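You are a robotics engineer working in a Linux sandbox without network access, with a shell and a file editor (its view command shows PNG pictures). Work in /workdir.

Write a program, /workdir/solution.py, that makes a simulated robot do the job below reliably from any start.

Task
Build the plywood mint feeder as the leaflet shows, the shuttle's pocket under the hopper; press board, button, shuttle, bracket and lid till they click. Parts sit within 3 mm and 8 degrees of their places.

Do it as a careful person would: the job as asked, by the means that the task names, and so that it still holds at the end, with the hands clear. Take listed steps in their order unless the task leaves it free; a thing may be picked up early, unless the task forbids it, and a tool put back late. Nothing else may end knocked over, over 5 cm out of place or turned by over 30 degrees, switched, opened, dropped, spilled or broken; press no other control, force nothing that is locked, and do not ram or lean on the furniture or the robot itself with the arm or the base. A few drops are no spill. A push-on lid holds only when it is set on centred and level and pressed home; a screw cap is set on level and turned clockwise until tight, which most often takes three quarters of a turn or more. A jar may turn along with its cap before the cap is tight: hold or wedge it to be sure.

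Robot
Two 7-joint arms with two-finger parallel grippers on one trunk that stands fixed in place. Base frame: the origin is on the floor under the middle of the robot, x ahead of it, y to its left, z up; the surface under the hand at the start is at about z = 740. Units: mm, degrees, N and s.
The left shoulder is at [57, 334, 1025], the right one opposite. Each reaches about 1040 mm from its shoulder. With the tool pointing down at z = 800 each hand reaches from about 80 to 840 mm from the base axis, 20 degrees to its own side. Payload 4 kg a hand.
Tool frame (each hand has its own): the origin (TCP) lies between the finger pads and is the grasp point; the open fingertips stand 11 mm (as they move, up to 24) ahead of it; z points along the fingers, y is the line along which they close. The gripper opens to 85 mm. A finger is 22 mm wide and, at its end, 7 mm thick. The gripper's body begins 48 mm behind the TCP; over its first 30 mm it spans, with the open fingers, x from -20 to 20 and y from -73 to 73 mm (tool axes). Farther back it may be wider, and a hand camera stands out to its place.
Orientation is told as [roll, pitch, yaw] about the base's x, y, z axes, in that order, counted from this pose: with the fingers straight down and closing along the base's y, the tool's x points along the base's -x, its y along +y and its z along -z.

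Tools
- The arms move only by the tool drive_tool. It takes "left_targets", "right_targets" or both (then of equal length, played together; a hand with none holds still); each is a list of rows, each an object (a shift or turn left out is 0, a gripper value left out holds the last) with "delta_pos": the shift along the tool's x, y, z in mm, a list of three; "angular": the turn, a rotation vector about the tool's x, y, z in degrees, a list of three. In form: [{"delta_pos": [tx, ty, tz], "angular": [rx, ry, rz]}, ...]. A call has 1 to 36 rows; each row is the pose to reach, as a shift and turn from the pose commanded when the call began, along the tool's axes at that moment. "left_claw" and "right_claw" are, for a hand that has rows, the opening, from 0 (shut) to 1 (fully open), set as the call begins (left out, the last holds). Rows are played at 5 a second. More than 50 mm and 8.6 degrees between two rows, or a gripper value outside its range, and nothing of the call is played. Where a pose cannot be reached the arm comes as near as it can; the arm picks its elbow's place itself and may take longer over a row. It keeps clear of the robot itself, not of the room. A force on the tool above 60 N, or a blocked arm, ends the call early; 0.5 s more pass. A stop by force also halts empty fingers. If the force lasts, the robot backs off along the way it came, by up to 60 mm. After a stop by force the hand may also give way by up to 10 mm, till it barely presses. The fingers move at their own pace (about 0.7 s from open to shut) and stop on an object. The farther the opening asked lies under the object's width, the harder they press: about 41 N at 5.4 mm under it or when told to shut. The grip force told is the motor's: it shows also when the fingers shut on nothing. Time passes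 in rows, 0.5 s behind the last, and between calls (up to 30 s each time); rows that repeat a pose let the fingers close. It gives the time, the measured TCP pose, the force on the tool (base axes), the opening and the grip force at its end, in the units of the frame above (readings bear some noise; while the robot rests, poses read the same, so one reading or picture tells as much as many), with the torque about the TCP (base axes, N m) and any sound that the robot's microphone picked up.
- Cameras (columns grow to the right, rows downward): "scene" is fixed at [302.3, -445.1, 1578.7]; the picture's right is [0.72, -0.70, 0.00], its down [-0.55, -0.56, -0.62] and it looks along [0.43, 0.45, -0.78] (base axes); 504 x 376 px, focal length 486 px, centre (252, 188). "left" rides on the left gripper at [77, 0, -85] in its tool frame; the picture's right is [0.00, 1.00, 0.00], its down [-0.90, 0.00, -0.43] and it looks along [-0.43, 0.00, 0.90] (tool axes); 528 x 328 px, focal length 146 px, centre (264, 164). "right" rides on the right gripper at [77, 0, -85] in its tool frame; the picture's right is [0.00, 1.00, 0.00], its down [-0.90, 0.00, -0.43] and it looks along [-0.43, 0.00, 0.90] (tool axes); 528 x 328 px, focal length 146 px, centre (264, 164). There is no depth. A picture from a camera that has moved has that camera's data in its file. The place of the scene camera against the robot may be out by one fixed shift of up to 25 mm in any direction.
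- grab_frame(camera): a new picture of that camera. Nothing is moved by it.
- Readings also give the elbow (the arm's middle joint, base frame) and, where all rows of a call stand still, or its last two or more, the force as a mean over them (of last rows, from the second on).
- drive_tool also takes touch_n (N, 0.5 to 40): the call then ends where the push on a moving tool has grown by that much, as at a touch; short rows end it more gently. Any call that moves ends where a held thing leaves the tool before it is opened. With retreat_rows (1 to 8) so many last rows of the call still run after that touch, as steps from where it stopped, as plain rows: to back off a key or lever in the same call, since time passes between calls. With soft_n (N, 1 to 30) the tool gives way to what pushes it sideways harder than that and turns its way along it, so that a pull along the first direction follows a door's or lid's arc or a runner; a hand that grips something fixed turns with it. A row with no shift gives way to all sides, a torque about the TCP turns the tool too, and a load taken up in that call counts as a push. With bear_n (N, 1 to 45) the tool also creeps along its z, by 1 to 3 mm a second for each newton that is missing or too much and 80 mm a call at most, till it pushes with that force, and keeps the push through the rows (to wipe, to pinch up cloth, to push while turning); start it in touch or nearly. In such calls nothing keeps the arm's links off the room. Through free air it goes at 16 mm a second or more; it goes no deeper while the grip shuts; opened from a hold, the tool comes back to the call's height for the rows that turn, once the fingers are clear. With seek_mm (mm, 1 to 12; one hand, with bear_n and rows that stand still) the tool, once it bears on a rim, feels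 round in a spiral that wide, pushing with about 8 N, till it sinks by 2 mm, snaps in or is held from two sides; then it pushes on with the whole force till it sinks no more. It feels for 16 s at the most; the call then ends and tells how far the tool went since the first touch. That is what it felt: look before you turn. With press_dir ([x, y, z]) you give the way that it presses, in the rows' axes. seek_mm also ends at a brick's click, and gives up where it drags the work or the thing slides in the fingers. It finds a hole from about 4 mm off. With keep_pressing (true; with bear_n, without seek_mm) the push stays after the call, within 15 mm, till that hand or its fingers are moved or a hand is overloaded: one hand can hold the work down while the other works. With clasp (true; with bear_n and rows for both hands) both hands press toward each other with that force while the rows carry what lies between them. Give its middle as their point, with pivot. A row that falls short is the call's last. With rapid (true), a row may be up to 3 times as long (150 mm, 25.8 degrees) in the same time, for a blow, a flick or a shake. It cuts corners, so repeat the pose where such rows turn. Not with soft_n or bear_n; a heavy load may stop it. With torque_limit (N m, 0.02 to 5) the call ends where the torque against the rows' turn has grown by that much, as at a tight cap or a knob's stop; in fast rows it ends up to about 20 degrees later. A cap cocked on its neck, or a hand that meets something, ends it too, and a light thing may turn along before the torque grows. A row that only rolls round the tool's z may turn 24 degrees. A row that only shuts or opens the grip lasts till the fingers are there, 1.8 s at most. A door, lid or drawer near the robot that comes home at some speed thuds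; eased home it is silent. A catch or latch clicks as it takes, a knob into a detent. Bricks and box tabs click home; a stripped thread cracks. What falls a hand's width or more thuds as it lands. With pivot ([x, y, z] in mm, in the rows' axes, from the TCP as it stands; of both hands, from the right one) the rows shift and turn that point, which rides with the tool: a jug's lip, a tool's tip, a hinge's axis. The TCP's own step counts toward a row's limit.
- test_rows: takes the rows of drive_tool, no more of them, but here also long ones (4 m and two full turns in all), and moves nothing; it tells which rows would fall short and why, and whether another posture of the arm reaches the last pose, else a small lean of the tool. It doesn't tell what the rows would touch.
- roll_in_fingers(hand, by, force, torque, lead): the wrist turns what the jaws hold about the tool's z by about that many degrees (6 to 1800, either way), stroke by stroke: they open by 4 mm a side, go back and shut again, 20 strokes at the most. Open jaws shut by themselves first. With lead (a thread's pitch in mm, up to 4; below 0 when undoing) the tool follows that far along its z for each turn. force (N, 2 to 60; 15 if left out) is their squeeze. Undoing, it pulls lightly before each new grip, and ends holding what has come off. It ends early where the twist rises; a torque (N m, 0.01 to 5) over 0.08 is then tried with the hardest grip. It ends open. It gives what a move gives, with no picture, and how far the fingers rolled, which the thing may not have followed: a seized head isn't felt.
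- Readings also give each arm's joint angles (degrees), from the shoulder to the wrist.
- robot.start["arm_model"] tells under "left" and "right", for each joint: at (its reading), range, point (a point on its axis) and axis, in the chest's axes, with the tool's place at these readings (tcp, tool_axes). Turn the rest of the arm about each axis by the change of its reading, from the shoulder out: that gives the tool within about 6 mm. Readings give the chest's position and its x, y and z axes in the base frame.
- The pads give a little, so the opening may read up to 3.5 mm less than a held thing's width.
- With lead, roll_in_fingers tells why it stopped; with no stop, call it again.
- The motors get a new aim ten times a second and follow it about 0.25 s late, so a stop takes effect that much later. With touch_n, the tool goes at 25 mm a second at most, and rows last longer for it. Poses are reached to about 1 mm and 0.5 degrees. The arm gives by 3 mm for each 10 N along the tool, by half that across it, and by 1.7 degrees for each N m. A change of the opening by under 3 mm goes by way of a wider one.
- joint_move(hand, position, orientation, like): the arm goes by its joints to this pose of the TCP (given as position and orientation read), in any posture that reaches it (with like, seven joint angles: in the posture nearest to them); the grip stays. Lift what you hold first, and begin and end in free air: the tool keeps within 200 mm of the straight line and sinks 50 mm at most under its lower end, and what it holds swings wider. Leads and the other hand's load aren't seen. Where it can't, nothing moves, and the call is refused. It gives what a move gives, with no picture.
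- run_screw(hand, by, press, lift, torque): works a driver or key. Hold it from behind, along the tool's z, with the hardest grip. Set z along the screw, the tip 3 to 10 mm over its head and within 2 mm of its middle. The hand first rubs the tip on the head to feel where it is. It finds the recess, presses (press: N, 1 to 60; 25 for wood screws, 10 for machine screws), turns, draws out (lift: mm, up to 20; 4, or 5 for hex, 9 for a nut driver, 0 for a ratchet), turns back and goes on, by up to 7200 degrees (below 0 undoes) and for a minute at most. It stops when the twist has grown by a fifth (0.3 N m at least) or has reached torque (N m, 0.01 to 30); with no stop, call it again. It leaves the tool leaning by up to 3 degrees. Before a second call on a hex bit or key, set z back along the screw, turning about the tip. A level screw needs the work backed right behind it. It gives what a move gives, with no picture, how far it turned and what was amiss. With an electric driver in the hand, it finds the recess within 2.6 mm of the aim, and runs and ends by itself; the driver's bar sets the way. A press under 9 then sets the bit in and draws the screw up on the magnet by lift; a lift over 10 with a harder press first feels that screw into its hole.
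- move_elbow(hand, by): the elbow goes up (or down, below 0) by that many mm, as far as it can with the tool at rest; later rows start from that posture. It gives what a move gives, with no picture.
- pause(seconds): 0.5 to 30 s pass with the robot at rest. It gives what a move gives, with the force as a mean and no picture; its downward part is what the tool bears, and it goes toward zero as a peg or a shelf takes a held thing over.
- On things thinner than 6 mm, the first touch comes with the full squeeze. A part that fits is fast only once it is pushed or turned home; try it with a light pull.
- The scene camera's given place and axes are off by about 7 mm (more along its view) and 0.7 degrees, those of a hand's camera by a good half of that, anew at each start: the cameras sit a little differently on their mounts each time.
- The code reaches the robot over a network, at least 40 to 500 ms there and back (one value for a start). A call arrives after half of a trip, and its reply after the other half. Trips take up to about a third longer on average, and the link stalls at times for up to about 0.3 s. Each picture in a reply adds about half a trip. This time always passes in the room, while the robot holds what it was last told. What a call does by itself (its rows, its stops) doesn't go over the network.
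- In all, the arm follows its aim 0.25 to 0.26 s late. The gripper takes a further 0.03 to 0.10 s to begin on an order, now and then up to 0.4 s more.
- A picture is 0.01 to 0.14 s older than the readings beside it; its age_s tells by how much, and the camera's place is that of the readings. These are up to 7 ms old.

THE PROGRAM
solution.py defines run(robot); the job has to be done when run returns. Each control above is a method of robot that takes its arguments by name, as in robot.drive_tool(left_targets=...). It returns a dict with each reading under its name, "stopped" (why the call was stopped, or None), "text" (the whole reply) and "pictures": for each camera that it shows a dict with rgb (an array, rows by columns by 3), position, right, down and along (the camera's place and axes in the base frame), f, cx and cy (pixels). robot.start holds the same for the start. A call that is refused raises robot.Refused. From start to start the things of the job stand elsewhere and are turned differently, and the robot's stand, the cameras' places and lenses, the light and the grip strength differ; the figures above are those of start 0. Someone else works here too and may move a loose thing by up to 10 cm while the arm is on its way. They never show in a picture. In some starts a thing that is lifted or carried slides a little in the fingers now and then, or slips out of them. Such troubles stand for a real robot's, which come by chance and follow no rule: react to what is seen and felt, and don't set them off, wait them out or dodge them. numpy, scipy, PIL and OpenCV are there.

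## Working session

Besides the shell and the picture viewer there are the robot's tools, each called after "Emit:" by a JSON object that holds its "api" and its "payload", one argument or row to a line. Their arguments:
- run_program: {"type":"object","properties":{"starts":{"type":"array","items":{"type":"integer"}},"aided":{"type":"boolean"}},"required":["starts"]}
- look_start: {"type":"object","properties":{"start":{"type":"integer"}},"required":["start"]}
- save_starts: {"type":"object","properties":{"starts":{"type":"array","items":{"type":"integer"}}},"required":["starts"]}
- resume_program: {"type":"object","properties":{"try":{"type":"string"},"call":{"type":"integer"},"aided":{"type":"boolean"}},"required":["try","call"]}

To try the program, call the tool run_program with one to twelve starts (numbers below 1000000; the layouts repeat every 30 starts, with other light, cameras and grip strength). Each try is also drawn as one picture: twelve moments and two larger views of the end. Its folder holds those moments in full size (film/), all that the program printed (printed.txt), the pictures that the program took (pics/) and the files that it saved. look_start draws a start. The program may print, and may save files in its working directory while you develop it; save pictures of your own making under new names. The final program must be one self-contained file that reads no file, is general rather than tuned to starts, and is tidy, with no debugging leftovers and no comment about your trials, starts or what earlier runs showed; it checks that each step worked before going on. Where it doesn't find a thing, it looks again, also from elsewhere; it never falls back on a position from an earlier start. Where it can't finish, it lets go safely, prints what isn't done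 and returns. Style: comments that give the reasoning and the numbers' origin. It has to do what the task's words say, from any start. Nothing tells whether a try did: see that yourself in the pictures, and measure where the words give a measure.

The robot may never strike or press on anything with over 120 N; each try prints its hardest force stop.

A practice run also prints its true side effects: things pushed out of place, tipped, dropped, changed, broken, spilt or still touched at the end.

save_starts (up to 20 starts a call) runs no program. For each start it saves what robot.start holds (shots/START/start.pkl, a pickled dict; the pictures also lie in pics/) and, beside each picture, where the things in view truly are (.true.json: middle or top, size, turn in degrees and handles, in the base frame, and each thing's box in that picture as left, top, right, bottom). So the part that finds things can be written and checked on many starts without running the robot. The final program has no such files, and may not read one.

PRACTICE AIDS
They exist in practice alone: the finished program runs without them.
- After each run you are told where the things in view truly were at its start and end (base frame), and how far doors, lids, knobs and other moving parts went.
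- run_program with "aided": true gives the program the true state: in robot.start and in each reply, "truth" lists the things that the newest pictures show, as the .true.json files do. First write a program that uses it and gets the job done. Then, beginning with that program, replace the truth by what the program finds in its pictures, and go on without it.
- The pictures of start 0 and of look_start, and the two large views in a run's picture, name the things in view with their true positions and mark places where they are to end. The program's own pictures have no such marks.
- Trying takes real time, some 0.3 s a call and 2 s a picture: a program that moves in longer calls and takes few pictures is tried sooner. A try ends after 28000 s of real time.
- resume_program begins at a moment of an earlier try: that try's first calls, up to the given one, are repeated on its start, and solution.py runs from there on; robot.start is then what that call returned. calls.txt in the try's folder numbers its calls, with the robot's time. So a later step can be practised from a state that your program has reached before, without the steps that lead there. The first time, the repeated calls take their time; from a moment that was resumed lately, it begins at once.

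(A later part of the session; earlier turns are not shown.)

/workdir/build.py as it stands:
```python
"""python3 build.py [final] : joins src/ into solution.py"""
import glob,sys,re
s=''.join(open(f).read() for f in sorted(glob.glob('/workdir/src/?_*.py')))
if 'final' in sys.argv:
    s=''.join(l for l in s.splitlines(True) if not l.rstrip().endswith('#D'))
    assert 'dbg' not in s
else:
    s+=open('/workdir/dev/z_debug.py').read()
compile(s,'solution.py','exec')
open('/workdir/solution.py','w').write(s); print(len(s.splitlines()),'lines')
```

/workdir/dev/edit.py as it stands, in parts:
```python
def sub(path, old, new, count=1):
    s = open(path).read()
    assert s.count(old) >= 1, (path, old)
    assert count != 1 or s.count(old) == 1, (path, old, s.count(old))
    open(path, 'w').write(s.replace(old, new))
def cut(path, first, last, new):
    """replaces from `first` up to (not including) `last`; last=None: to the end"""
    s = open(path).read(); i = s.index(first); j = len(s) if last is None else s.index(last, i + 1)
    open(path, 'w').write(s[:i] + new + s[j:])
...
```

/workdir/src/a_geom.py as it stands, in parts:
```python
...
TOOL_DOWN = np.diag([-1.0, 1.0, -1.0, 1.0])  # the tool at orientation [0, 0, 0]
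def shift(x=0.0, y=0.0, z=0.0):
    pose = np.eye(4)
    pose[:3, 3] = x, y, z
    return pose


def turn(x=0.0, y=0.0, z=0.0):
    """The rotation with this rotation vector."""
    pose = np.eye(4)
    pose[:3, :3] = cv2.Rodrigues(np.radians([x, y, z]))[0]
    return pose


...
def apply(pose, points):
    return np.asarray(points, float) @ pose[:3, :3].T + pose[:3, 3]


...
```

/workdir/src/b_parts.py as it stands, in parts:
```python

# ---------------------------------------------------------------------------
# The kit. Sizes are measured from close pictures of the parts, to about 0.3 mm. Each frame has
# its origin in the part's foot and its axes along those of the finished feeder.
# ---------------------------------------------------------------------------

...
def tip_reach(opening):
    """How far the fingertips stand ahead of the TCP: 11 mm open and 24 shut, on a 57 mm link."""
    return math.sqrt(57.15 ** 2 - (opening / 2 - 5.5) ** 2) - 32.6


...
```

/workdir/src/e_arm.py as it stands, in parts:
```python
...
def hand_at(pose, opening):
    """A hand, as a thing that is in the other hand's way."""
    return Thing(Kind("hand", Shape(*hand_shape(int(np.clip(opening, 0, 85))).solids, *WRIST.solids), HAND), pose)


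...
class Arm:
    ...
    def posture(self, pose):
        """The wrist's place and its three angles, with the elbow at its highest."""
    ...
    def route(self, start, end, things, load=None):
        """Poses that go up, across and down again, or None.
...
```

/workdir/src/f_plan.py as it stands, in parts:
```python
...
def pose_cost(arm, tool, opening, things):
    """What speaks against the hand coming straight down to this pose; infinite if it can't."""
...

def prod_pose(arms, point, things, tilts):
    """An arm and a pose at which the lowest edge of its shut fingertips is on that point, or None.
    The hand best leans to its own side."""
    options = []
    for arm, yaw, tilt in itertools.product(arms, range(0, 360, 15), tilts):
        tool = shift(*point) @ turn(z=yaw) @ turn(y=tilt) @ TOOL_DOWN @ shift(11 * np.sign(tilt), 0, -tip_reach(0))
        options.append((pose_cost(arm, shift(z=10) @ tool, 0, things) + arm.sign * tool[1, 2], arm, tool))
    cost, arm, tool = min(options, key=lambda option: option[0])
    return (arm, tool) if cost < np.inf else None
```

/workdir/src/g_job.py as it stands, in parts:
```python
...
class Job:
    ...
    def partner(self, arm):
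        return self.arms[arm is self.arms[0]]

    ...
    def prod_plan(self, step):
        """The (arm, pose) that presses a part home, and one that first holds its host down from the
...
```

```bash
cd /workdir && sed -n 300,600p src/g_*.py; cat dev/z_debug.py dev/edit.py dev/br.py dev/to.py dev/mk.sh dev/lib.py
```

```text
            goal = best_drop(arm, [(cost, place @ kind.grounded(rest)) for cost, place in places], self.things)
            if goal is not None:
                return self.set_down(arm, goal, rest is kind.rests[0])
        raise Trouble(f"there is no place for the {kind.name}")

    def fetch_base(self):
        """Brings the base to where both hands reach all of it, if it isn't there and there is room."""
        places = base_places(self.arms, self.base, self.things, self.area)
        self.base_handy = any(pose is self.base.pose for _, pose in places)
        if places and not self.base_handy:
            moves = takes(self.arms, self.base, self.things, self.failures)
            move = best_move(moves, lambda _: places[:200], self.things)
            if move:
                self.take(move)
                self.set_down(move.arm, move.goal, True)
                self.base_handy = True

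    # --- Building ---

    def missing_clicks(self):
        clicking = sum(step.click_point is not None and step.part is not None for step in self.steps)
        return clicking - self.sounds["snap"] + self.sounds["pop"]

    def track_base(self, views):
        others = self.others(self.base)
        pose = fit(BASE.shape, self.base.pose, views, (3, 3, 0, 0, 0, 2), bodies(others))
        worth = merit(BASE, pose, views, others)
        dbg(f"  base {worth:.2f} shift {(pose - self.base.pose)[:2, 3]} turn {wrap(heading(pose) - heading(self.base.pose)):.2f} {dbg_off(BASE, pose)}")  #D
        if worth < 0.5:  # the base is large and sharp, and gets over 0.6 in its right place
            self.base.lost = True
            raise Trouble("the base is not where it was")
        self.put(self.base, pose)

    def seats(self, step):
        """The poses in the base's frame at which the step's part is right."""
        seat = step.seat
        if step.host:
            play = step.host.part.seat @ inv(step.host.seat)
            seat = shift(*(apply(play, seat[:3, 3]) - seat[:3, 3])[:2]) @ seat
        return [seat @ twin for twin in twins(step.kind)]

    def misfit(self, step, pose):
        """How far that pose is from the step's seat, as a share of the 3 mm and 8 degrees allowed."""
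        local, centre = inv(self.base.pose) @ pose, step.kind.shape.centre
        angle = min(gap(local, seat)[1] for seat in self.seats(step)) if step.kind.folds else lean(local)
        return max(np.linalg.norm(apply(local, centre) - apply(self.seats(step)[0], centre)) / 3, angle / 8)

    def insert(self, arm, step, seat, beside):
        """Sets the held part on its seat, or that far beside it, and tells whether it went in.

        5 N seats a part that is over its place, and is too little to shove the base or to turn the part
        in the fingers. Only a part that has entered and has yet to click is pressed harder. What the
        bracket bears is not pressed at all, since that levers it off its pegs: it drops the last 3 mm.
        """
        thing = arm.held

        def at(height):
            return self.base.pose @ shift(*beside, height) @ seat @ inv(arm.grip)

        def height():
            return thing.pose[2, 3] - TABLE - seat[2, 3]

        def tell(what, reply=None):  #D
            dbg(f"  {what}: {(inv(self.base.pose @ seat) @ thing.pose)[:3, 3]} {rotvec(inv(self.base.pose @ seat) @ thing.pose)} F {arm.force} o {arm.opening} {dbg_extra(reply)}")  #D

        self.go(arm, at(step.depth + 16))
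        view = arm.look()
        self.track_base([view])
        if not self.track_grip(arm, view):
            raise Trouble(f"the {step.kind.name} is not between the pads")
        arm.settle(at(step.depth + 3.5), 0.5, arm.grip[:3, 3])
        tell("settled")  #D
        snaps = self.sounds["snap"]
        if step.host:
            arm.follow([shift(z=3 - height()) @ arm.pose] * 2, 1.5, touch_n=3)
            tell("lowered", dbg_last())  #D
        for force, seconds in () if step.host else ((5, 3), (10, 1.6), (16, 1.2)):
            arm.press(force, seconds)
            tell(f"{force} N", dbg_last())  #D
            step.clicked = self.sounds["snap"] > snaps
            if step.clicked or step.click_point is None or height() > step.depth - 1.5:
                break
        return step.clicked or -4 < height() < step.depth / 2 + 0.5

    def side_views(self, arm):
        """Views from where the hand is and from 90 mm beside that, which together give heights to 1 mm."""
        poses = [shift(z=rise) @ arm.pose @ shift(y=side) for rise in (15, 50, 90) for side in (-90, 90)]
        costs = [pose_cost(arm, shift(z=-12) @ pose, arm.opening, self.things) + pose[2, 3] / 50 for pose in poses]
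        views = [arm.look()]
        if min(costs) < np.inf and arm.route(arm.pose, poses[np.argmin(costs)], self.things):
            self.go(arm, poses[np.argmin(costs)])
            views.append(arm.look())
        return views

    def accept(self, step, thing, pose):
        """Notes a part as built in. Its seat sets its height and keeps it level; the rest is play."""
        local = inv(self.base.pose) @ pose
        middle = apply(local, step.kind.shape.centre)
        seat = shift(z=step.seat[2, 3]) @ turn(z=heading(local) * bool(step.kind.folds))
        thing.seat = shift(*(middle - apply(seat, step.kind.shape.centre))[:2]) @ seat
        thing.pose, thing.lost, step.part = self.base.pose @ thing.seat, False, thing

    def install(self, arm, step):
        """Puts the held part in, lets go of it and looks whether it is in its place."""
        thing = arm.held
        goal = best_drop(arm, [(0, self.base.pose @ seat) for seat in self.seats(step)], self.things)
        if goal is None:
            raise Trouble(f"the {arm.side} hand can't bring the {thing.kind.name} to its place")
        seat = inv(self.base.pose) @ goal
        if not any(self.insert(arm, step, seat, beside) for beside in FEELING):
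            raise Trouble(f"the {thing.kind.name} did not go into its place")
        self.let_go(arm)
        self.put(thing, self.base.pose @ seat)
        if step.clicked:
            self.accept(step, thing, thing.pose)
        views = self.side_views(arm)
        self.track_base(views)
        pose, worth = refit(thing.kind, self.base.pose @ seat, views, self.others(thing), True, 1.5)
        dbg(f"  seated {thing.kind.name} {worth:.2f} misfit {self.misfit(step, pose):.2f} {(inv(self.base.pose @ seat) @ pose)[:3, 3]} {rotvec(inv(self.base.pose @ seat) @ pose)} {dbg_off(thing.kind, pose)} {dbg_off(thing.kind, self.base.pose @ seat)}")  #D
        for view in views:  #D
            dbg_view(self, view, "seated", [(thing.kind.shape, pose)], bodies(self.others(thing)))  #D
        if worth > EXPECTED and self.misfit(step, pose) < 1:
            self.accept(step, thing, pose)
        elif not step.clicked:
            thing.lost = True
            raise Trouble(f"the {thing.kind.name} does not look right in its place")

    def prod_plan(self, step):
        """The (arm, pose) that presses a part home, and one that first holds its host down from the
        side, if it has a host and there is room for both hands."""
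        point = apply(step.part.pose, step.click_point)
        for helper in self.arms if step.host else ():
            brace = prod_pose([helper], apply(step.host.part.pose, step.host.click_point), self.things, (-45, 45))
            prod = brace and prod_pose([self.partner(helper)], point, [*self.things, hand_at(brace[1], 0)], (-20, 0, 20))
            if prod and prod[0].route(prod[0].parking, shift(z=25) @ prod[1], [*self.things, hand_at(brace[1], 0)]):
                return prod, brace
        return prod_pose(self.arms, point, self.things, (-20, 0, 20)), None

    def prod(self, step):
        """Presses on a part with shut fingertips, harder and harder till it clicks."""
        prod, brace = self.prod_plan(step)
        if not prod:
            raise Trouble(f"there is no way to press on the {step.kind.name}")
        arm, tool = prod
        if brace:
            self.go(brace[0], shift(z=25) @ brace[1], 0)
            brace[0].settle(shift(z=6) @ brace[1], 1.2)
            brace[0].press(12, 2, keep_pressing=True)
            dbg(f"brace {brace[0].side} {brace[1][:3, 2]} {(brace[0].pose - brace[1])[:3, 3]} {brace[0].force} {dbg_extra(dbg_last())}")  #D
        (self.travel if brace else self.go)(arm, shift(z=25) @ tool, 0)
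        arm.settle(shift(z=6) @ tool, 1.2)
        snaps = self.sounds["snap"]
        for force in (4, 10, 16):
            if self.sounds["snap"] == snaps:
                arm.press(force, 2)
                dbg(f"prod {step.kind.name} {arm.side} {force} N {(arm.pose - tool)[:3, 3]} {arm.force} {dbg_extra(dbg_last())}")  #D
        step.clicked |= self.sounds["snap"] > snaps
        arm.follow([shift(z=25) @ arm.pose], 12)
        if brace:
            self.park(arm)
            brace[0].follow([shift(z=25) @ brace[0].pose], 12)

    def press_home(self):
        """Presses on the clicking parts till as many have snapped as are built in: first on those that
        have not clicked yet. What pops out is most likely the bracket, also while the lid is pressed."""
        steps = [step for step in self.steps if step.part and step.click_point]
        bracket = [step for step in steps if step.kind is BRACKET]
        for step in [step for step in steps if not step.clicked] + bracket + steps[::-1] + bracket:
            if self.missing_clicks() > 0:
                self.prod(step)
        self.sounds["snap"] += self.missing_clicks()  # all are pressed now, heard or not

    def build(self, step):
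        """One try at a step: the part goes into its place, or first to where it can be taken upright."""
        if self.holder and self.holder.held.kind is step.kind:
            return self.install(self.holder, step)
        if not self.base_handy and step.kind in (BOARD, BUTTON, CUP):  # later on it carries loose parts
            self.fetch_base()
        parts = [thing for thing in self.things if thing.kind is step.kind and thing.seat is None]
        for part in parts:
            if self.misfit(step, part.pose) < 1.3:  # it was lost from sight, and is in its place after all
                return self.accept(step, part, part.pose)
        # Of two walls, one that is already over the base goes first.
        parts = [part for part in parts if np.linalg.norm(part.middle - self.base.middle) < 110] or parts
        goals = [(0, self.base.pose @ seat) for seat in self.seats(step)]
        moves = [move for part in parts for move in takes(self.arms, part, self.things, self.failures)]
        moves.sort(key=lambda move: move.cost)
        # A wall can't be stood on the mat, so it goes in however the hand has to lean.
        direct = [move for move in moves if move.grasp.pinch.cost < POOR and not move.grasp.askew(move.thing.pose)
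                  and (abs(move.grasp.tilt) <= 15 or step.kind is WALL)]
        move = best_move(direct, lambda _: goals, self.things)
        if move:
            self.take(move)
            return self.install(move.arm, step)
        part = moves[0].thing if moves else parts[0]
        there = apply(goals[0][1], step.kind.pinches[0].middle)
        arms = [arm for arm in self.arms if handy([arm], there) < 1] or self.arms
        self.move_aside(part, [move for move in moves if move.thing is part], arms)

    def inspect(self):
        """Looks the feeder over. A part that is seen to be out of its place is to be put in again."""
        views = self.look_from(self.stations_round(self.base.middle))
        self.track_base(views)
        for view in views:  #D
            dbg_view(self, view, "inspect", [], bodies(self.things))  #D
        for step in (step for step in self.steps if step.part):
            part, others = step.part, self.others(step.part)
            pose, worth = refit(step.kind, part.pose, views, others, True, 1.5)
            showing = sum(len(view.edges(*part.body, bodies(others), 2)[0]) for view in views)
            dbg(f"  inspect {step.kind.name} {worth:.2f} misfit {self.misfit(step, pose):.2f} showing {showing} {dbg_off(step.kind, pose)}")  #D
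            if worth < EXPECTED and showing > 100:
                pose, worth = search_fallen(step.kind, views, others, self.near(part.middle, 250), (pose, worth))
            if worth > 0.45 and self.misfit(step, pose) > 1.5:
                print(f"The {step.kind.name} has come out of its place.")
                dbg(f"OUT OF PLACE {step.kind.name} {worth:.2f} {self.misfit(step, pose):.2f} {dbg_off(step.kind, pose)}")  #D
                part.pose, part.seat, step.part, step.clicked = pose, None, None, False

    # --- When things go wrong ---

    def lift_hands(self):
        for arm in self.arms:
            if arm.pose[2, 3] < self.safe_height(arm):
                arm.follow([shift(z=self.safe_height(arm) - arm.pose[2, 3]) @ arm.pose], 15)

    def recover(self):
        """Lifts the hands, puts down what they hold and finds what is lost. If it is only the base that
        has moved, a part may stay in the hand. What has come down near the feeder may have struck it."""
        self.lift_hands()
        if self.base.lost:
            self.find_again(self.base)
        elif self.holder:
            self.put_away(self.holder)
        for thing in self.kit:
            if thing.lost and thing.kind.pinches:
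                over_base = thing.pose is not None and np.linalg.norm((thing.middle - self.base.middle)[:2]) < 130
                self.find_again(thing)
                if over_base and not self.holder:
                    self.inspect()

    def persist(self, action):
        """Does the action, after setting right what went wrong with it, till it gets through."""
        troubles = collections.Counter()
        while True:
            try:
                if troubles or any(thing.lost and thing.kind.pinches for thing in self.kit):
                    self.recover()
                return action()
            except Trouble as trouble:
                troubles[str(trouble)] += 1
                if troubles[str(trouble)] > 4 or sum(troubles.values()) > 10:
                    raise
                print(f"Trying again: {trouble}.")
                dbg(f"TROUBLE {trouble}")  #D

    def advance(self):
        """One try at the first step that is still to be done."""
        step = self.undone[0]
        step.tries += 1
        if step.tries > 16:
            raise Trouble(f"the {step.kind.name} has been tried too often")
        self.build(step)

    @property
    def undone(self):
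        return [step for step in self.steps if step.part is None]

    def stand_down(self):
        """Lets go of what is held, on the mat if it can, and takes both hands out of the way."""
        with contextlib.suppress(Trouble):
            self.lift_hands()
            if self.holder:
                self.put_away(self.holder)
        with contextlib.suppress(Trouble):
            if arm := self.holder:
                arm.follow([shift(z=TABLE - arm.pose[2, 3]) @ arm.pose], 10, touch_n=3)
                self.let_go(arm)
        for arm in self.arms:
            with contextlib.suppress(Trouble):
                self.park(arm)


def run(robot):
    job = Job(robot)
    dbg_start(job)  #D
    try:
        job.get_ready()
        job.survey()
        while job.undone:
            job.persist(job.advance)
            job.persist(job.press_home)
            if not job.undone:
                job.persist(job.inspect)
    except Trouble as trouble:
        print(f"Giving up: {trouble}.")
    finally:
        job.stand_down()
    print("Not put in: " + ", ".join(step.kind.name for step in job.undone) if job.undone else "The feeder is built.")
    dbg_final(job)  #D


# ---- debug helpers (development builds only) ----
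import pickle as _pickle, atexit as _atexit
np.set_printoptions(precision=1, suppress=True, linewidth=220)
_D = dict(n=0, clock=0.0, calls=0, log=open("log.txt", "w"), job=None)
def dbg(text):
    print(f"[{_D['clock']:.0f}/{_D['calls']}] {text}", file=_D["log"], flush=True)
def dbg_start(job):
    _D["job"] = job
def dbg_extra(reply):
    if not reply: return ""
    known = ("clock", "left", "right", "chest", "text", "pictures", "truth", "arm_model")
    more = {k: v for k, v in reply.items() if not k.startswith(known) and v}
    lines = [l for l in reply["text"].split("\n") if not l.startswith(known) and not l.startswith(tuple(more))]
    return f"{more} {lines or ''}" if more or lines else ""
def dbg_call(control, reply):
    _D["calls"] += 1; _D["reply"] = reply
    if "left_finger_force" in reply: _D["ff"] = {s: reply[s + "_finger_force"] for s in ("left", "right")}
    _D["clock"] = reply.get("clock", _D["clock"])
    if control != "drive_tool" and reply.get("heard"): dbg(f"    {control} heard {reply['heard']}")
    if reply.get("truth"): _D["truth"] = reply["truth"]
def dbg_reply(arm, reply, options, aim):
    miss = gap(arm.pose, aim)
    if "bear_n" not in options and (miss[0] > 7.5 or miss[1] > 2):
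        dbg(f"    miss {arm.side} {(arm.pose - aim)[:3, 3]} {miss[1]:.1f} {options}")
    if "bear_n" not in options and dbg_extra(reply):
        dbg(f"    reply {arm.side} {options} F {arm.force} {dbg_extra(reply)}")
def dbg_view(job, view, tag, scene, others):
    _D["n"] += 1
    im = cv2.resize(np.clip(view.rgb[:, :, ::-1], 0, 255).astype("u1"), None, fx=2, fy=2, interpolation=cv2.INTER_CUBIC).copy()
    for i, (sh, T) in enumerate(scene):
        P, a, off, cl = view.edges(sh, T, scene[:i] + scene[i + 1:] + list(others), 2)
        for p, o, c in zip(view.project(P), off, cl):
            cv2.circle(im, tuple(((p + .5) * 2).astype(int)), 0, (255, 255, 0) if c * np.exp(-o * o) > .4 else (255, 0, 255), -1)
    cv2.putText(im, f"{_D['n']} {tag} t={_D['clock']:.0f}", (270, 20), 0, 0.6, (0, 255, 255), 1)
    cv2.imwrite(f"v{_D['n']:03d}_{tag}.jpg", im, [1, 92])
    _pickle.dump(dict(rgb=np.float16(view.rgb), stated=view.stated, error=view.lens.error, tool=view.tool, focal=view.focal, middle=view.middle,
                      opening=[round(a.opening) for a in job.arms if a.lens is view.lens][0],
                      things=[(t.kind.name, t.pose, t.seat) for t in job.things if t.kind.name != 'hand'], truth=_D.get('truth'), poses=[T for _, T in scene],
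                      lenses=[(a.lens.error, a.lens.mat) for a in job.arms]), open(f"v{_D['n']:03d}_{tag}.pkl", "wb"))
    _D["log"].write(f"(v{_D['n']})")
def dbg_restore(robot, path):
    d = _pickle.load(open(path, "rb"))
    robot.start["pictures"] = {s: robot.grab_frame(camera=s)["pictures"][s] for s in ("left", "right")}
    job = Job(robot)
    kinds = {k.name: k for k in (*SEARCH_ORDER, LEAFLET)}
    for name, pose, seat in d["things"]:
        t = next(t for t in job.kit if t.kind.name == name and t.lost); t.pose, t.seat, t.lost = pose, seat, False
        if t.kind is BASE: job.base = t
    job.area = (MAP_X > 285) & (MAP_X < 1010) & (np.abs(MAP_Y) < 600)
    for arm, (error, mat) in zip(job.arms, d.get("lenses", [(d["error"], None)] * 2)):
        arm.lens.error, arm.lens.mat = error, mat
    return job
def dbg_truth(job, side, names):
    for t in job.robot.grab_frame(camera=side).get("truth", []):
        if any(n in t["name"] for n in names): print("   ", {k: v for k, v in t.items() if k not in ("box", "size")})
_NAMES = {'feeder base': BASE, 'micro servo': SERVO, 'catch cup': CUP, 'feeder wall': WALL, 'feeder deck': DECK, 'hopper tube': TUBE, 'feeder controller board': BOARD,
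          'feed button': BUTTON, 'mint shuttle': SHUTTLE, 'hopper bracket': BRACKET, 'hopper lid': LID}
def dbg_off(kind, pose, axes=np.eye(3)):
    """truth minus belief"""
    ts = [t for t in _D.get("truth") or [] if _NAMES.get(t["name"]) is kind]
    if not ts or pose is None: return ""
    c = apply(pose, kind.shape.centre); t = min(ts, key=lambda t: np.linalg.norm(t["centre"] - c))
    dy = wrap((t["yaw"] - heading(pose)) * kind.folds) / max(kind.folds, 1)
    return f"<T {(t['centre'] - c) @ axes} y{dy:.0f} t{t['tilt']}/{lean(pose):.0f}>"
def dbg_last(): return _D.get("reply")
def dbg_grip(job, arm, view, tag, options, chosen):
    shape, first = arm.held.kind.shape, options[0][0]
    text = " | ".join(f"{'*' if o is chosen else ''}{o[1]:.2f} {apply(o[0], shape.centre) - apply(first, shape.centre)} {rotvec(o[0] @ inv(first))}" for o in options[1:])
    dbg(f"  grip {tag} {arm.held.kind.name} o {arm.opening} f {_D.get('ff', {}).get(arm.side)} {options[0][1]:.2f} | {text} {dbg_off(arm.held.kind, view.tool @ arm.grip, view.tool[:3, :3])}")
    dbg_view(job, view, tag, [(shape, view.tool @ first)], bodies(job.others(arm.held)))
def dbg_final(job):
    truth = {}
    for cam in ("left", "right", "scene"):
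        for t in job.arms[0].robot.grab_frame(camera=cam).get("truth", []): truth[t["name"], tuple(t["centre"])] = t
    _D["truth"] = list(truth.values())
    dbg("FINAL base " + dbg_off(BASE, job.base.pose))
    for step in job.steps:
        dbg(f"FINAL {step.kind.name} {step.part is not None} {dbg_off(step.kind, job.base.pose @ step.seat, job.base.pose[:3, :3])}")
def sub(path, old, new, count=1):
    s = open(path).read()
    assert s.count(old) >= 1, (path, old)
    assert count != 1 or s.count(old) == 1, (path, old, s.count(old))
    open(path, 'w').write(s.replace(old, new))
def cut(path, first, last, new):
    """replaces from `first` up to (not including) `last`; last=None: to the end"""
    s = open(path).read(); i = s.index(first); j = len(s) if last is None else s.index(last, i + 1)
    open(path, 'w').write(s[:i] + new + s[j:])
A, B, C, D, E, F, G = ['/workdir/src/%s.py' % n for n in ('a_geom', 'b_parts', 'c_vision', 'd_search', 'e_arm', 'f_plan', 'g_job')]
exec(open('/workdir/dev/lib.py').read())
def dbg(*a): pass
class R: pass
r=R(); r.start=pickle.load(open('/workdir/shots/0/start.pkl','rb'))
print([ (t, np.round(apply(turn(y=t)@TOOL_DOWN@shift(11*np.sign(t),0,-tip_reach(0)),hand_shape(0).corners)[:,2].min(),1)) for t in (-45,-20,0,20,45)])
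for d in sorted(glob.glob('/workdir/runs/01[56]_start*')):
    run=d.split('/')[-1]
    v=load_view(run,last_view(run))
    base=[t for t in v.things if t.kind is BASE]
    if not base: continue
    job=Job(r); base=job.base=base[0]; t0=time.time()
    for a in job.arms: a.pose=a.parking; a.opening=0
    for s in job.steps: s.part=Thing(s.kind,base.pose@s.seat)
    job.kit=[t for t in v.things if not t.kind.pinches]+[base]+[s.part for s in job.steps]
    prod,brace=job.prod_plan(job.steps[-1])
    print(run,base.pose[:2,3].round(),round(heading(base.pose)),prod and (prod[0].side,prod[1][:3,2].round(1)),brace and (brace[0].side,brace[1][:3,2].round(1),round(brace[0].strain(brace[1]),2)),
      [s.kind.name for s in job.steps[:-1] if s.click_point and not job.prod_plan(s)[0]],f"{time.time()-t0:.1f}s",flush=True)
exec(open('/workdir/dev/lib.py').read())
v=load_view('016_start9',30)
class R: pass
r=R(); r.start=pickle.load(open('/workdir/shots/0/start.pkl','rb'))
def dbg(*a): pass
rng=np.random.default_rng(int(sys.argv[1]))
for kind in (LID,CUP,BUTTON,TUBE,SERVO,BOARD,SHUTTLE,BRACKET,DECK,WALL):
    for fall in kind.falls[:3]:
        job=Job(r); job.area=AREA
        for a in job.arms: a.pose=a.parking
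        thing=Thing(kind,shift(rng.uniform(380,650),rng.choice([-1,1])*rng.uniform(200,300),TABLE)@turn(z=rng.uniform(0,360))@kind.grounded(fall))
        job.kit=[t for t in v.things if (t.kind in (LEAFLET,BASE) or t.seat is not None) and t.kind is not kind]+[thing]
        job.base=[t for t in job.kit if t.kind is BASE][0]
        t0=time.time(); res=[]
        job.take=lambda m: res.append(f"{m.arm.side} pinch {kind.pinches.index(m.grasp.pinch)} tilt {m.grasp.tilt} askew {m.grasp.askew(thing.pose)} cost {m.cost:.1f}")
        job.set_down=lambda arm,goal,stays: res.append(f"-> lean {lean(goal):.0f} stays {stays}")
        job.install=lambda arm,step: res.append("install")
        job.base_handy=True
        for s in job.steps: s.host=None
        try: job.build([s for s in job.steps if s.kind is kind][-1])
        except Trouble as e: res.append(str(e))
        print(kind.name,round(lean(fall)),thing.middle[:2].round(),' '.join(res),f"{time.time()-t0:.0f}s",flush=True)
#!/bin/bash
# mk.sh x.py : development build with another run()
cd /workdir && python3 build.py && cat dev/$1 >> solution.py
import pickle,json,time,os,sys,glob
def _src(parts):
    s=''.join(open(f'/workdir/src/{p}.py').read() for p in parts)
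    return s
exec(_src(sorted(os.path.basename(f)[:-3] for f in glob.glob('/workdir/src/?_*.py'))))
np.set_printoptions(precision=2,suppress=True,linewidth=200)
def load(run):
    lens={'left':Lens(),'right':Lens()}; out=[]
    for l in pickle.load(open(f'/workdir/runs/{run}/log.pkl','rb')):
        if l['cam']=='scene' or l['tag'].startswith('hand'): continue
        T=np.eye(4); T[:3,3],T[:3,:3]=l['pose']
        v=View(l['pic'],lens[l['cam']],T,l['open']); v.tag=l['tag']; v.side=l['cam']; v.truth=l['truth']; v.raw=l['pic']['rgb']; out.append(v)
    return out
def draw(v,scene,s=2,centre=None,half=60,tag=''):
    im=cv2.resize(np.clip(v.rgb[:,:,::-1],0,255).astype('u1'),None,fx=s,fy=s,interpolation=cv2.INTER_CUBIC).copy()
    for i,(sh,T) in enumerate(scene):
        P,a,off,cl=v.edges(sh,T,scene[:i]+scene[i+1:],2)
        for p,o,c in zip(v.project(P),off,cl): cv2.circle(im,tuple(((p+.5)*s).astype(int)),0,(255,255,0) if c*np.exp(-o*o)>.4 else (255,0,255),-1)
    if centre is not None:
        c=(np.clip(v.project(np.array(centre)),0,v.size)*s).astype(int); b=int(half*s); im=cv2.copyMakeBorder(im,b,b,b,b,0)[c[1]:c[1]+2*b,c[0]:c[0]+2*b]
    im=np.ascontiguousarray(im); cv2.putText(im,tag or getattr(v,'tag',''),(3,12),0,0.45,(0,255,255),1)
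    return im
def grid(ims,n):
    ims=list(ims)
    while len(ims)%n: ims.append(ims[0]*0)
    return np.vstack([np.hstack(ims[i:i+n]) for i in range(0,len(ims),n)])
NAMES={'feeder base':BASE,'micro servo':SERVO,'catch cup':CUP,'feeder wall':WALL,'feeder deck':DECK,'hopper tube':TUBE,'feeder controller board':BOARD,'feed button':BUTTON,'mint shuttle':SHUTTLE,'hopper bracket':BRACKET,'hopper lid':LID,'feeder leaflet':LEAFLET}
def truth_pose(t,sign=-1):
    k=NAMES[t['name']]
    return shift(*t['centre'])@turn(z=t['yaw'])@turn(y=sign*t['tilt'])@shift(*-k.shape.centre)
KINDS={k.name:k for k in(LEAFLET,BASE,DECK,WALL,RACK,BOARD,STAND,CUP,TUBE,SHUTTLE,BRACKET,BUTTON,LID,SERVO,PAD)}
def load_view(run,n):
    d=pickle.load(open(glob.glob(f'/workdir/runs/{run}/v{n:03d}_*.pkl')[0],'rb'))
    v=View.__new__(View); v.lens=Lens(); v.lens.error=d['error']; v.tool=d['tool']; v.stated=d['stated']; v.hand=(hand_shape(int(np.clip(d['opening'],0,85))),d['tool'])
    v.focal,v.middle=d['focal'],d['middle']; v.rgb=np.float32(d['rgb']); v.size=np.array(v.rgb.shape[1::-1]); v.claims={}
    v.things=[]
    for name,pose,seat in d['things']:
        t=Thing(KINDS[name]); t.pose,t.seat,t.lost=pose,seat,False; v.things.append(t)
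    v.truth=d['truth']; v.poses=d['poses']; v.tag=f'{run}:{n}'; v.d=d
    return v
def dummy_arms(s=0):
    class R: pass
    r=R(); r.start=pickle.load(open(f'/workdir/shots/{s}/start.pkl','rb')); return [Arm(r,s,collections.Counter()) for s in ('left','right')]
AREA=(MAP_X>285)&(MAP_X<1010)&(np.abs(MAP_Y)<600)
def last_view(run): return int(sorted(glob.glob(f'/workdir/runs/{run}/v*.pkl'))[-1].split('/v')[-1][:3])
def top_map(things,path='/tmp/a.png',extra=()):
    h=height_map(things); im=cv2.applyColorMap(np.uint8(np.clip((h-TABLE)*2+(h>TABLE+.5)*60,0,255)),cv2.COLORMAP_TURBO)[::-1,::-1]
    im=cv2.resize(im,None,fx=2,fy=2,interpolation=0)
    for t in things: cv2.putText(im,t.kind.name[:7],(int((760-t.middle[1])/2),int((1160-t.middle[0])/2)),0,.35,(255,255,255),1)
    return im
```

```bash
cd /workdir && cat > /tmp/ed.py <<'EOF'
exec(open('/workdir/dev/edit.py').read())
cut(F,'def prod_pose(','\n\n\n# ------' if False else None,'''def prod_poses(arms, point, things, tilts):
    """The (arm, pose) at which the lowest edge of the shut fingertips is on that point, the best first.
    A hand that leans to its own side keeps its arm out of the other's way."""
    options = []
    for arm, yaw, tilt in itertools.product(arms, range(0, 360, 15), tilts):
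        tool = shift(*point) @ turn(z=yaw) @ turn(y=tilt) @ TOOL_DOWN @ shift(11 * np.sign(tilt), 0, -tip_reach(0))
        options.append((pose_cost(arm, shift(z=10) @ tool, 0, things) + 2 * arm.sign * tool[1, 2], arm, tool))
    return [(arm, tool) for cost, arm, tool in sorted(options, key=lambda option: option[0]) if cost < np.inf]
''')
cut(G,'    def prod_plan(','        arm, tool = prod\n','''    def prod_plan(self, step):
        """The (arm, pose) that presses a part home, and one that first holds its host down from the
        side, if it has a host and there is room for both hands. Either may be None."""
        point, tilts = apply(step.part.pose, step.click_point), (-35, -20, 0, 20, 35)
        if step.host:
            hold = apply(step.host.part.pose, step.host.click_point)
            for brace in prod_poses(self.arms, hold, self.things, (-45, 45))[:12]:
                things = [*self.things, hand_at(brace[1], 0)]
                for arm, tool in prod_poses([self.partner(brace[0])], point, things, tilts)[:1]:
                    if arm.route(arm.parking, shift(z=25) @ tool, things):
                        return (arm, tool), brace
        return next(iter(prod_poses(self.arms, point, self.things, tilts)), None), None

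    def prod(self, step):
        """Presses on a part with shut fingertips, harder and harder till it clicks, unless it is covered."""
        prod, brace = self.prod_plan(step)
        if not prod:
            return
''')
EOF
python3 /tmp/ed.py && python3 build.py && time OMP_NUM_THREADS=1 python3 dev/br.py
```

```text
2107 lines
[(-45, np.float64(0.0)), (-20, np.float64(0.0)), (0, np.float64(0.0)), (20, np.float64(0.0)), (45, np.float64(0.0))]
015_start0 [420. -58.] -90 ('left', array([-0. , -0.6, -0.8])) ('right', array([-0.2,  0.7, -0.7]), np.float64(0.41)) [] 7.2s
015_start1 [499. -20.] -60 ('left', array([-0.1, -0.6, -0.8])) ('right', array([ 0. ,  0.7, -0.7]), np.float64(0.46)) [] 7.5s
015_start2 [542. -19.] -90 ('left', array([-0. , -0.6, -0.8])) ('right', array([-0.2,  0.7, -0.7]), np.float64(0.36)) [] 6.9s
015_start3 [420. 101.] -180 ('right', array([ 0. ,  0.3, -0.9])) ('left', array([ 0.4,  0.6, -0.7]), np.float64(0.85)) [] 4.8s
015_start4 [566.   4.] -92 ('left', array([ 0.1, -0.6, -0.8])) ('right', array([ 0. ,  0.7, -0.7]), np.float64(0.44)) [] 5.8s
015_start5 [405. -81.] -172 ('left', array([-0.1, -0.6, -0.8])) ('right', array([ 0.4, -0.6, -0.7]), np.float64(0.87)) [] 7.5s
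016_start11 [400.  82.] 179 ('right', array([ 0. ,  0.3, -0.9])) ('left', array([ 0.4,  0.6, -0.7]), np.float64(0.9)) [] 6.5s
016_start12 [360.  -1.] 91 ('right', array([-0.1,  0.6, -0.8])) ('left', array([-0.4, -0.6, -0.7]), np.float64(0.63)) [] 6.7s
016_start13 [580.   1.] 90 ('right', array([ 0.1,  0.6, -0.8])) ('left', array([-0. , -0.7, -0.7]), np.float64(0.46)) [] 6.0s
016_start14 [ 712. -134.] 13 ('right', array([ 0.3,  0.5, -0.8])) None ['bracket'] 3.0s
016_start15 [413.  79.] 30 ('right', array([ 0. ,  0.6, -0.8])) ('left', array([-0.2, -0.7, -0.7]), np.float64(0.45)) [] 6.9s
016_start16 [522. -83.] -150 ('left', array([-0. , -0.6, -0.8])) ('right', array([ 0. ,  0.7, -0.7]), np.float64(0.48)) [] 6.2s
016_start17 [401.  -0.] -89 ('left', array([-0.1, -0.6, -0.8])) ('right', array([-0.2,  0.7, -0.7]), np.float64(0.44)) [] 6.6s
016_start18 [489. -91.] 67 ('right', array([ 0. ,  0.6, -0.8])) ('left', array([-0.2, -0.7, -0.7]), np.float64(0.5)) [] 8.4s
016_start6 [420.  41.] 0 ('right', array([ 0. ,  0.6, -0.8])) ('left', array([-0.2, -0.7, -0.7]), np.float64(0.4)) [] 7.7s
016_start7 [575.   6.] -77 ('left', array([ 0.1, -0.6, -0.8])) ('right', array([ 0.2,  0.7, -0.7]), np.float64(0.53)) [] 7.5s
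016_start8 [362. 138.] -120 ('left', array([-0.1, -0.6, -0.8])) ('right', array([-0.2,  0.7, -0.7]), np.float64(0.62)) [] 6.7s
016_start9 [501.  -0.] -90 ('left', array([-0.1, -0.6, -0.8])) ('right', array([-0.2,  0.7, -0.7]), np.float64(0.39)) [] 7.8s
real	2m0.460s
user	1m59.723s
sys	0m0.676s
```

```bash
cd /workdir && cat > /tmp/ed.py <<'EOF'
exec(open('/workdir/dev/edit.py').read())
sub(F,'''        options.append((pose_cost(arm, shift(z=10) @ tool, 0, things) + 2 * arm.sign * tool[1, 2], arm, tool))
''','''        cost = pose_cost(arm, shift(z=10) @ tool, 0, things)
        options.append((cost + 2 * max(0, arm.sign * tool[1, 2] + 0.3), arm, tool))
''')
cut(G,'            for brace in prod_poses(','        return next(iter(','''            for helper, brace in prod_poses(self.arms, hold, self.things, (-45, 45))[:12]:
                things = [*self.things, hand_at(brace, 0)]
                for arm, tool in prod_poses([self.partner(helper)], point, things, tilts)[:1]:
                    uncrossed = arm.sign * (arm.posture(tool)[0] - helper.posture(brace)[0])[1] > 150
                    if uncrossed and arm.route(arm.parking, shift(z=25) @ tool, things):
                        return (arm, tool), (helper, brace)
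''')
EOF
python3 /tmp/ed.py && python3 build.py && (OMP_NUM_THREADS=1 python3 dev/br.py > /tmp/br.txt 2>&1 & OMP_NUM_THREADS=1 timeout 500 python3 dev/to.py 1 > /tmp/to1.txt 2>&1; wait; cat /tmp/br.txt /tmp/to1.txt)
```

```text
2109 lines
[(-45, np.float64(0.0)), (-20, np.float64(0.0)), (0, np.float64(0.0)), (20, np.float64(0.0)), (45, np.float64(0.0))]
015_start0 [420. -58.] -90 ('left', array([ 0.1, -0.3, -0.9])) ('right', array([-0.2,  0.7, -0.7]), np.float64(0.41)) [] 7.8s
015_start1 [499. -20.] -60 ('left', array([ 0.1, -0.3, -0.9])) ('right', array([ 0. ,  0.7, -0.7]), np.float64(0.46)) [] 7.5s
015_start2 [542. -19.] -90 ('left', array([ 0.1, -0.3, -0.9])) ('right', array([-0.2,  0.7, -0.7]), np.float64(0.36)) [] 7.6s
015_start3 [420. 101.] -180 ('left', array([-0.2, -0.3, -0.9])) None [] 12.4s
015_start4 [566.   4.] -92 ('left', array([ 0.2, -0.3, -0.9])) ('right', array([-0.2,  0.7, -0.7]), np.float64(0.39)) [] 7.4s
015_start5 [405. -81.] -172 ('right', array([-0.2,  0.3, -0.9])) None [] 11.1s
016_start11 [400.  82.] 179 ('left', array([-0.2, -0.3, -0.9])) None [] 9.9s
016_start12 [360.  -1.] 91 ('right', array([-0.2,  0.3, -0.9])) ('left', array([-0.4, -0.6, -0.7]), np.float64(0.63)) [] 6.9s
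016_start13 [580.   1.] 90 ('right', array([ 0.1,  0.3, -0.9])) ('left', array([-0.4, -0.6, -0.7]), np.float64(0.46)) [] 6.5s
016_start14 [ 712. -134.] 13 ('right', array([ 0.4,  0.4, -0.8])) None ['bracket'] 3.1s
016_start15 [413.  79.] 30 ('right', array([-0.1,  0.3, -0.9])) ('left', array([-0.2, -0.7, -0.7]), np.float64(0.45)) [] 7.5s
016_start16 [522. -83.] -150 ('left', array([ 0.1, -0.3, -0.9])) ('right', array([-0.2,  0.7, -0.7]), np.float64(0.46)) [] 7.9s
016_start17 [401.  -0.] -89 ('left', array([ 0.1, -0.3, -0.9])) ('right', array([-0.5,  0.5, -0.7]), np.float64(0.29)) [] 6.7s
016_start18 [489. -91.] 67 ('right', array([ 0.1,  0.3, -0.9])) ('left', array([-0.2, -0.7, -0.7]), np.float64(0.5)) [] 8.2s
016_start6 [420.  41.] 0 ('right', array([-0.1,  0.3, -0.9])) ('left', array([-0.2, -0.7, -0.7]), np.float64(0.4)) [] 7.5s
016_start7 [575.   6.] -77 ('left', array([ 0.2, -0.3, -0.9])) ('right', array([ 0.2,  0.7, -0.7]), np.float64(0.53)) [] 6.9s
016_start8 [362. 138.] -120 ('left', array([-0.2, -0.3, -0.9])) ('right', array([-0.2,  0.7, -0.7]), np.float64(0.62)) [] 5.9s
016_start9 [501.  -0.] -90 ('left', array([ 0.1, -0.3, -0.9])) ('right', array([-0.2,  0.7, -0.7]), np.float64(0.39)) [] 7.2s
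lid 180 [518. 214.] left pinch 0 tilt 135 askew False cost 7.9 -> lean 70 stays False 5s
lid 90 [464. 242.] left pinch 0 tilt -90 askew False cost 2.5 -> lean 55 stays False 2s
cup 180 [490. 203.] left pinch 0 tilt 135 askew False cost 6.2 -> lean 70 stays False 4s
cup 80 [525. 233.] left pinch 0 tilt -75 askew False cost 2.8 -> lean 30 stays False 1s
button 180 [ 462. -213.] right pinch 0 tilt 135 askew False cost 6.1 -> lean 90 stays False 8s
button 62 [ 435. -226.] right pinch 0 tilt 15 askew False cost 4.6 install 0s
button 90 [ 456. -298.] right pinch 0 tilt 90 askew False cost 6.0 -> lean 30 stays False 1s
tube 90 [ 576. -254.] right pinch 0 tilt 60 askew False cost 4.5 -> lean 0 stays True 1s
tube 180 [ 423. -252.] right pinch 1 tilt 120 askew False cost 9.0 -> lean 55 stays False 4s
servo 90 [548. 278.] left pinch 1 tilt 45 askew False cost 7.4 -> lean 0 stays True 1s
servo 90 [ 628. -253.] right pinch 1 tilt 60 askew False cost 8.1 -> lean 0 stays True 1s
servo 74 [ 397. -264.] right pinch 0 tilt 60 askew False cost 6.0 -> lean 0 stays True 1s
board 180 [540. 284.] left pinch 0 tilt 150 askew False cost 4.7 -> lean 90 stays False 2s
board 91 [ 518. -275.] right pinch 4 tilt 45 askew False cost 8.9 -> lean 30 stays False 2s
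board 91 [ 601. -279.] right pinch 3 tilt 45 askew False cost 9.2 -> lean 30 stays False 2s
shuttle 162 [597. 219.] left pinch 1 tilt 135 askew True cost 10.9 -> lean 70 stays False 2s
shuttle 90 [611. 288.] left pinch 1 tilt -30 askew True cost 11.0 -> lean 30 stays False 2s
shuttle 90 [454. 201.] there is no way to take the shuttle 0s
bracket 180 [ 574. -228.] right pinch 0 tilt 135 askew False cost 5.6 -> lean 70 stays False 4s
bracket 90 [553. 281.] left pinch 2 tilt 60 askew False cost 6.9 -> lean 30 stays False 2s
bracket 90 [ 421. -289.] right pinch 2 tilt 90 askew False cost 8.9 -> lean 30 stays False 1s
deck 177 [ 539. -202.] left pinch 0 tilt -120 askew False cost 7.7 -> lean 55 stays False 3s
deck 90 [628. 289.] there is no way to take the deck 0s
deck 90 [446. 277.] there is no way to take the deck 0s
wall 90 [ 604. -283.] right pinch 1 tilt -60 askew False cost 5.4 install 0s
wall 90 [ 481. -232.] right pinch 0 tilt 90 askew False cost 1.6 -> lean 90 stays False 2s
wall 157 [428. 201.] left pinch 0 tilt 180 askew False cost 2.4 -> lean 157 stays False 2s
```

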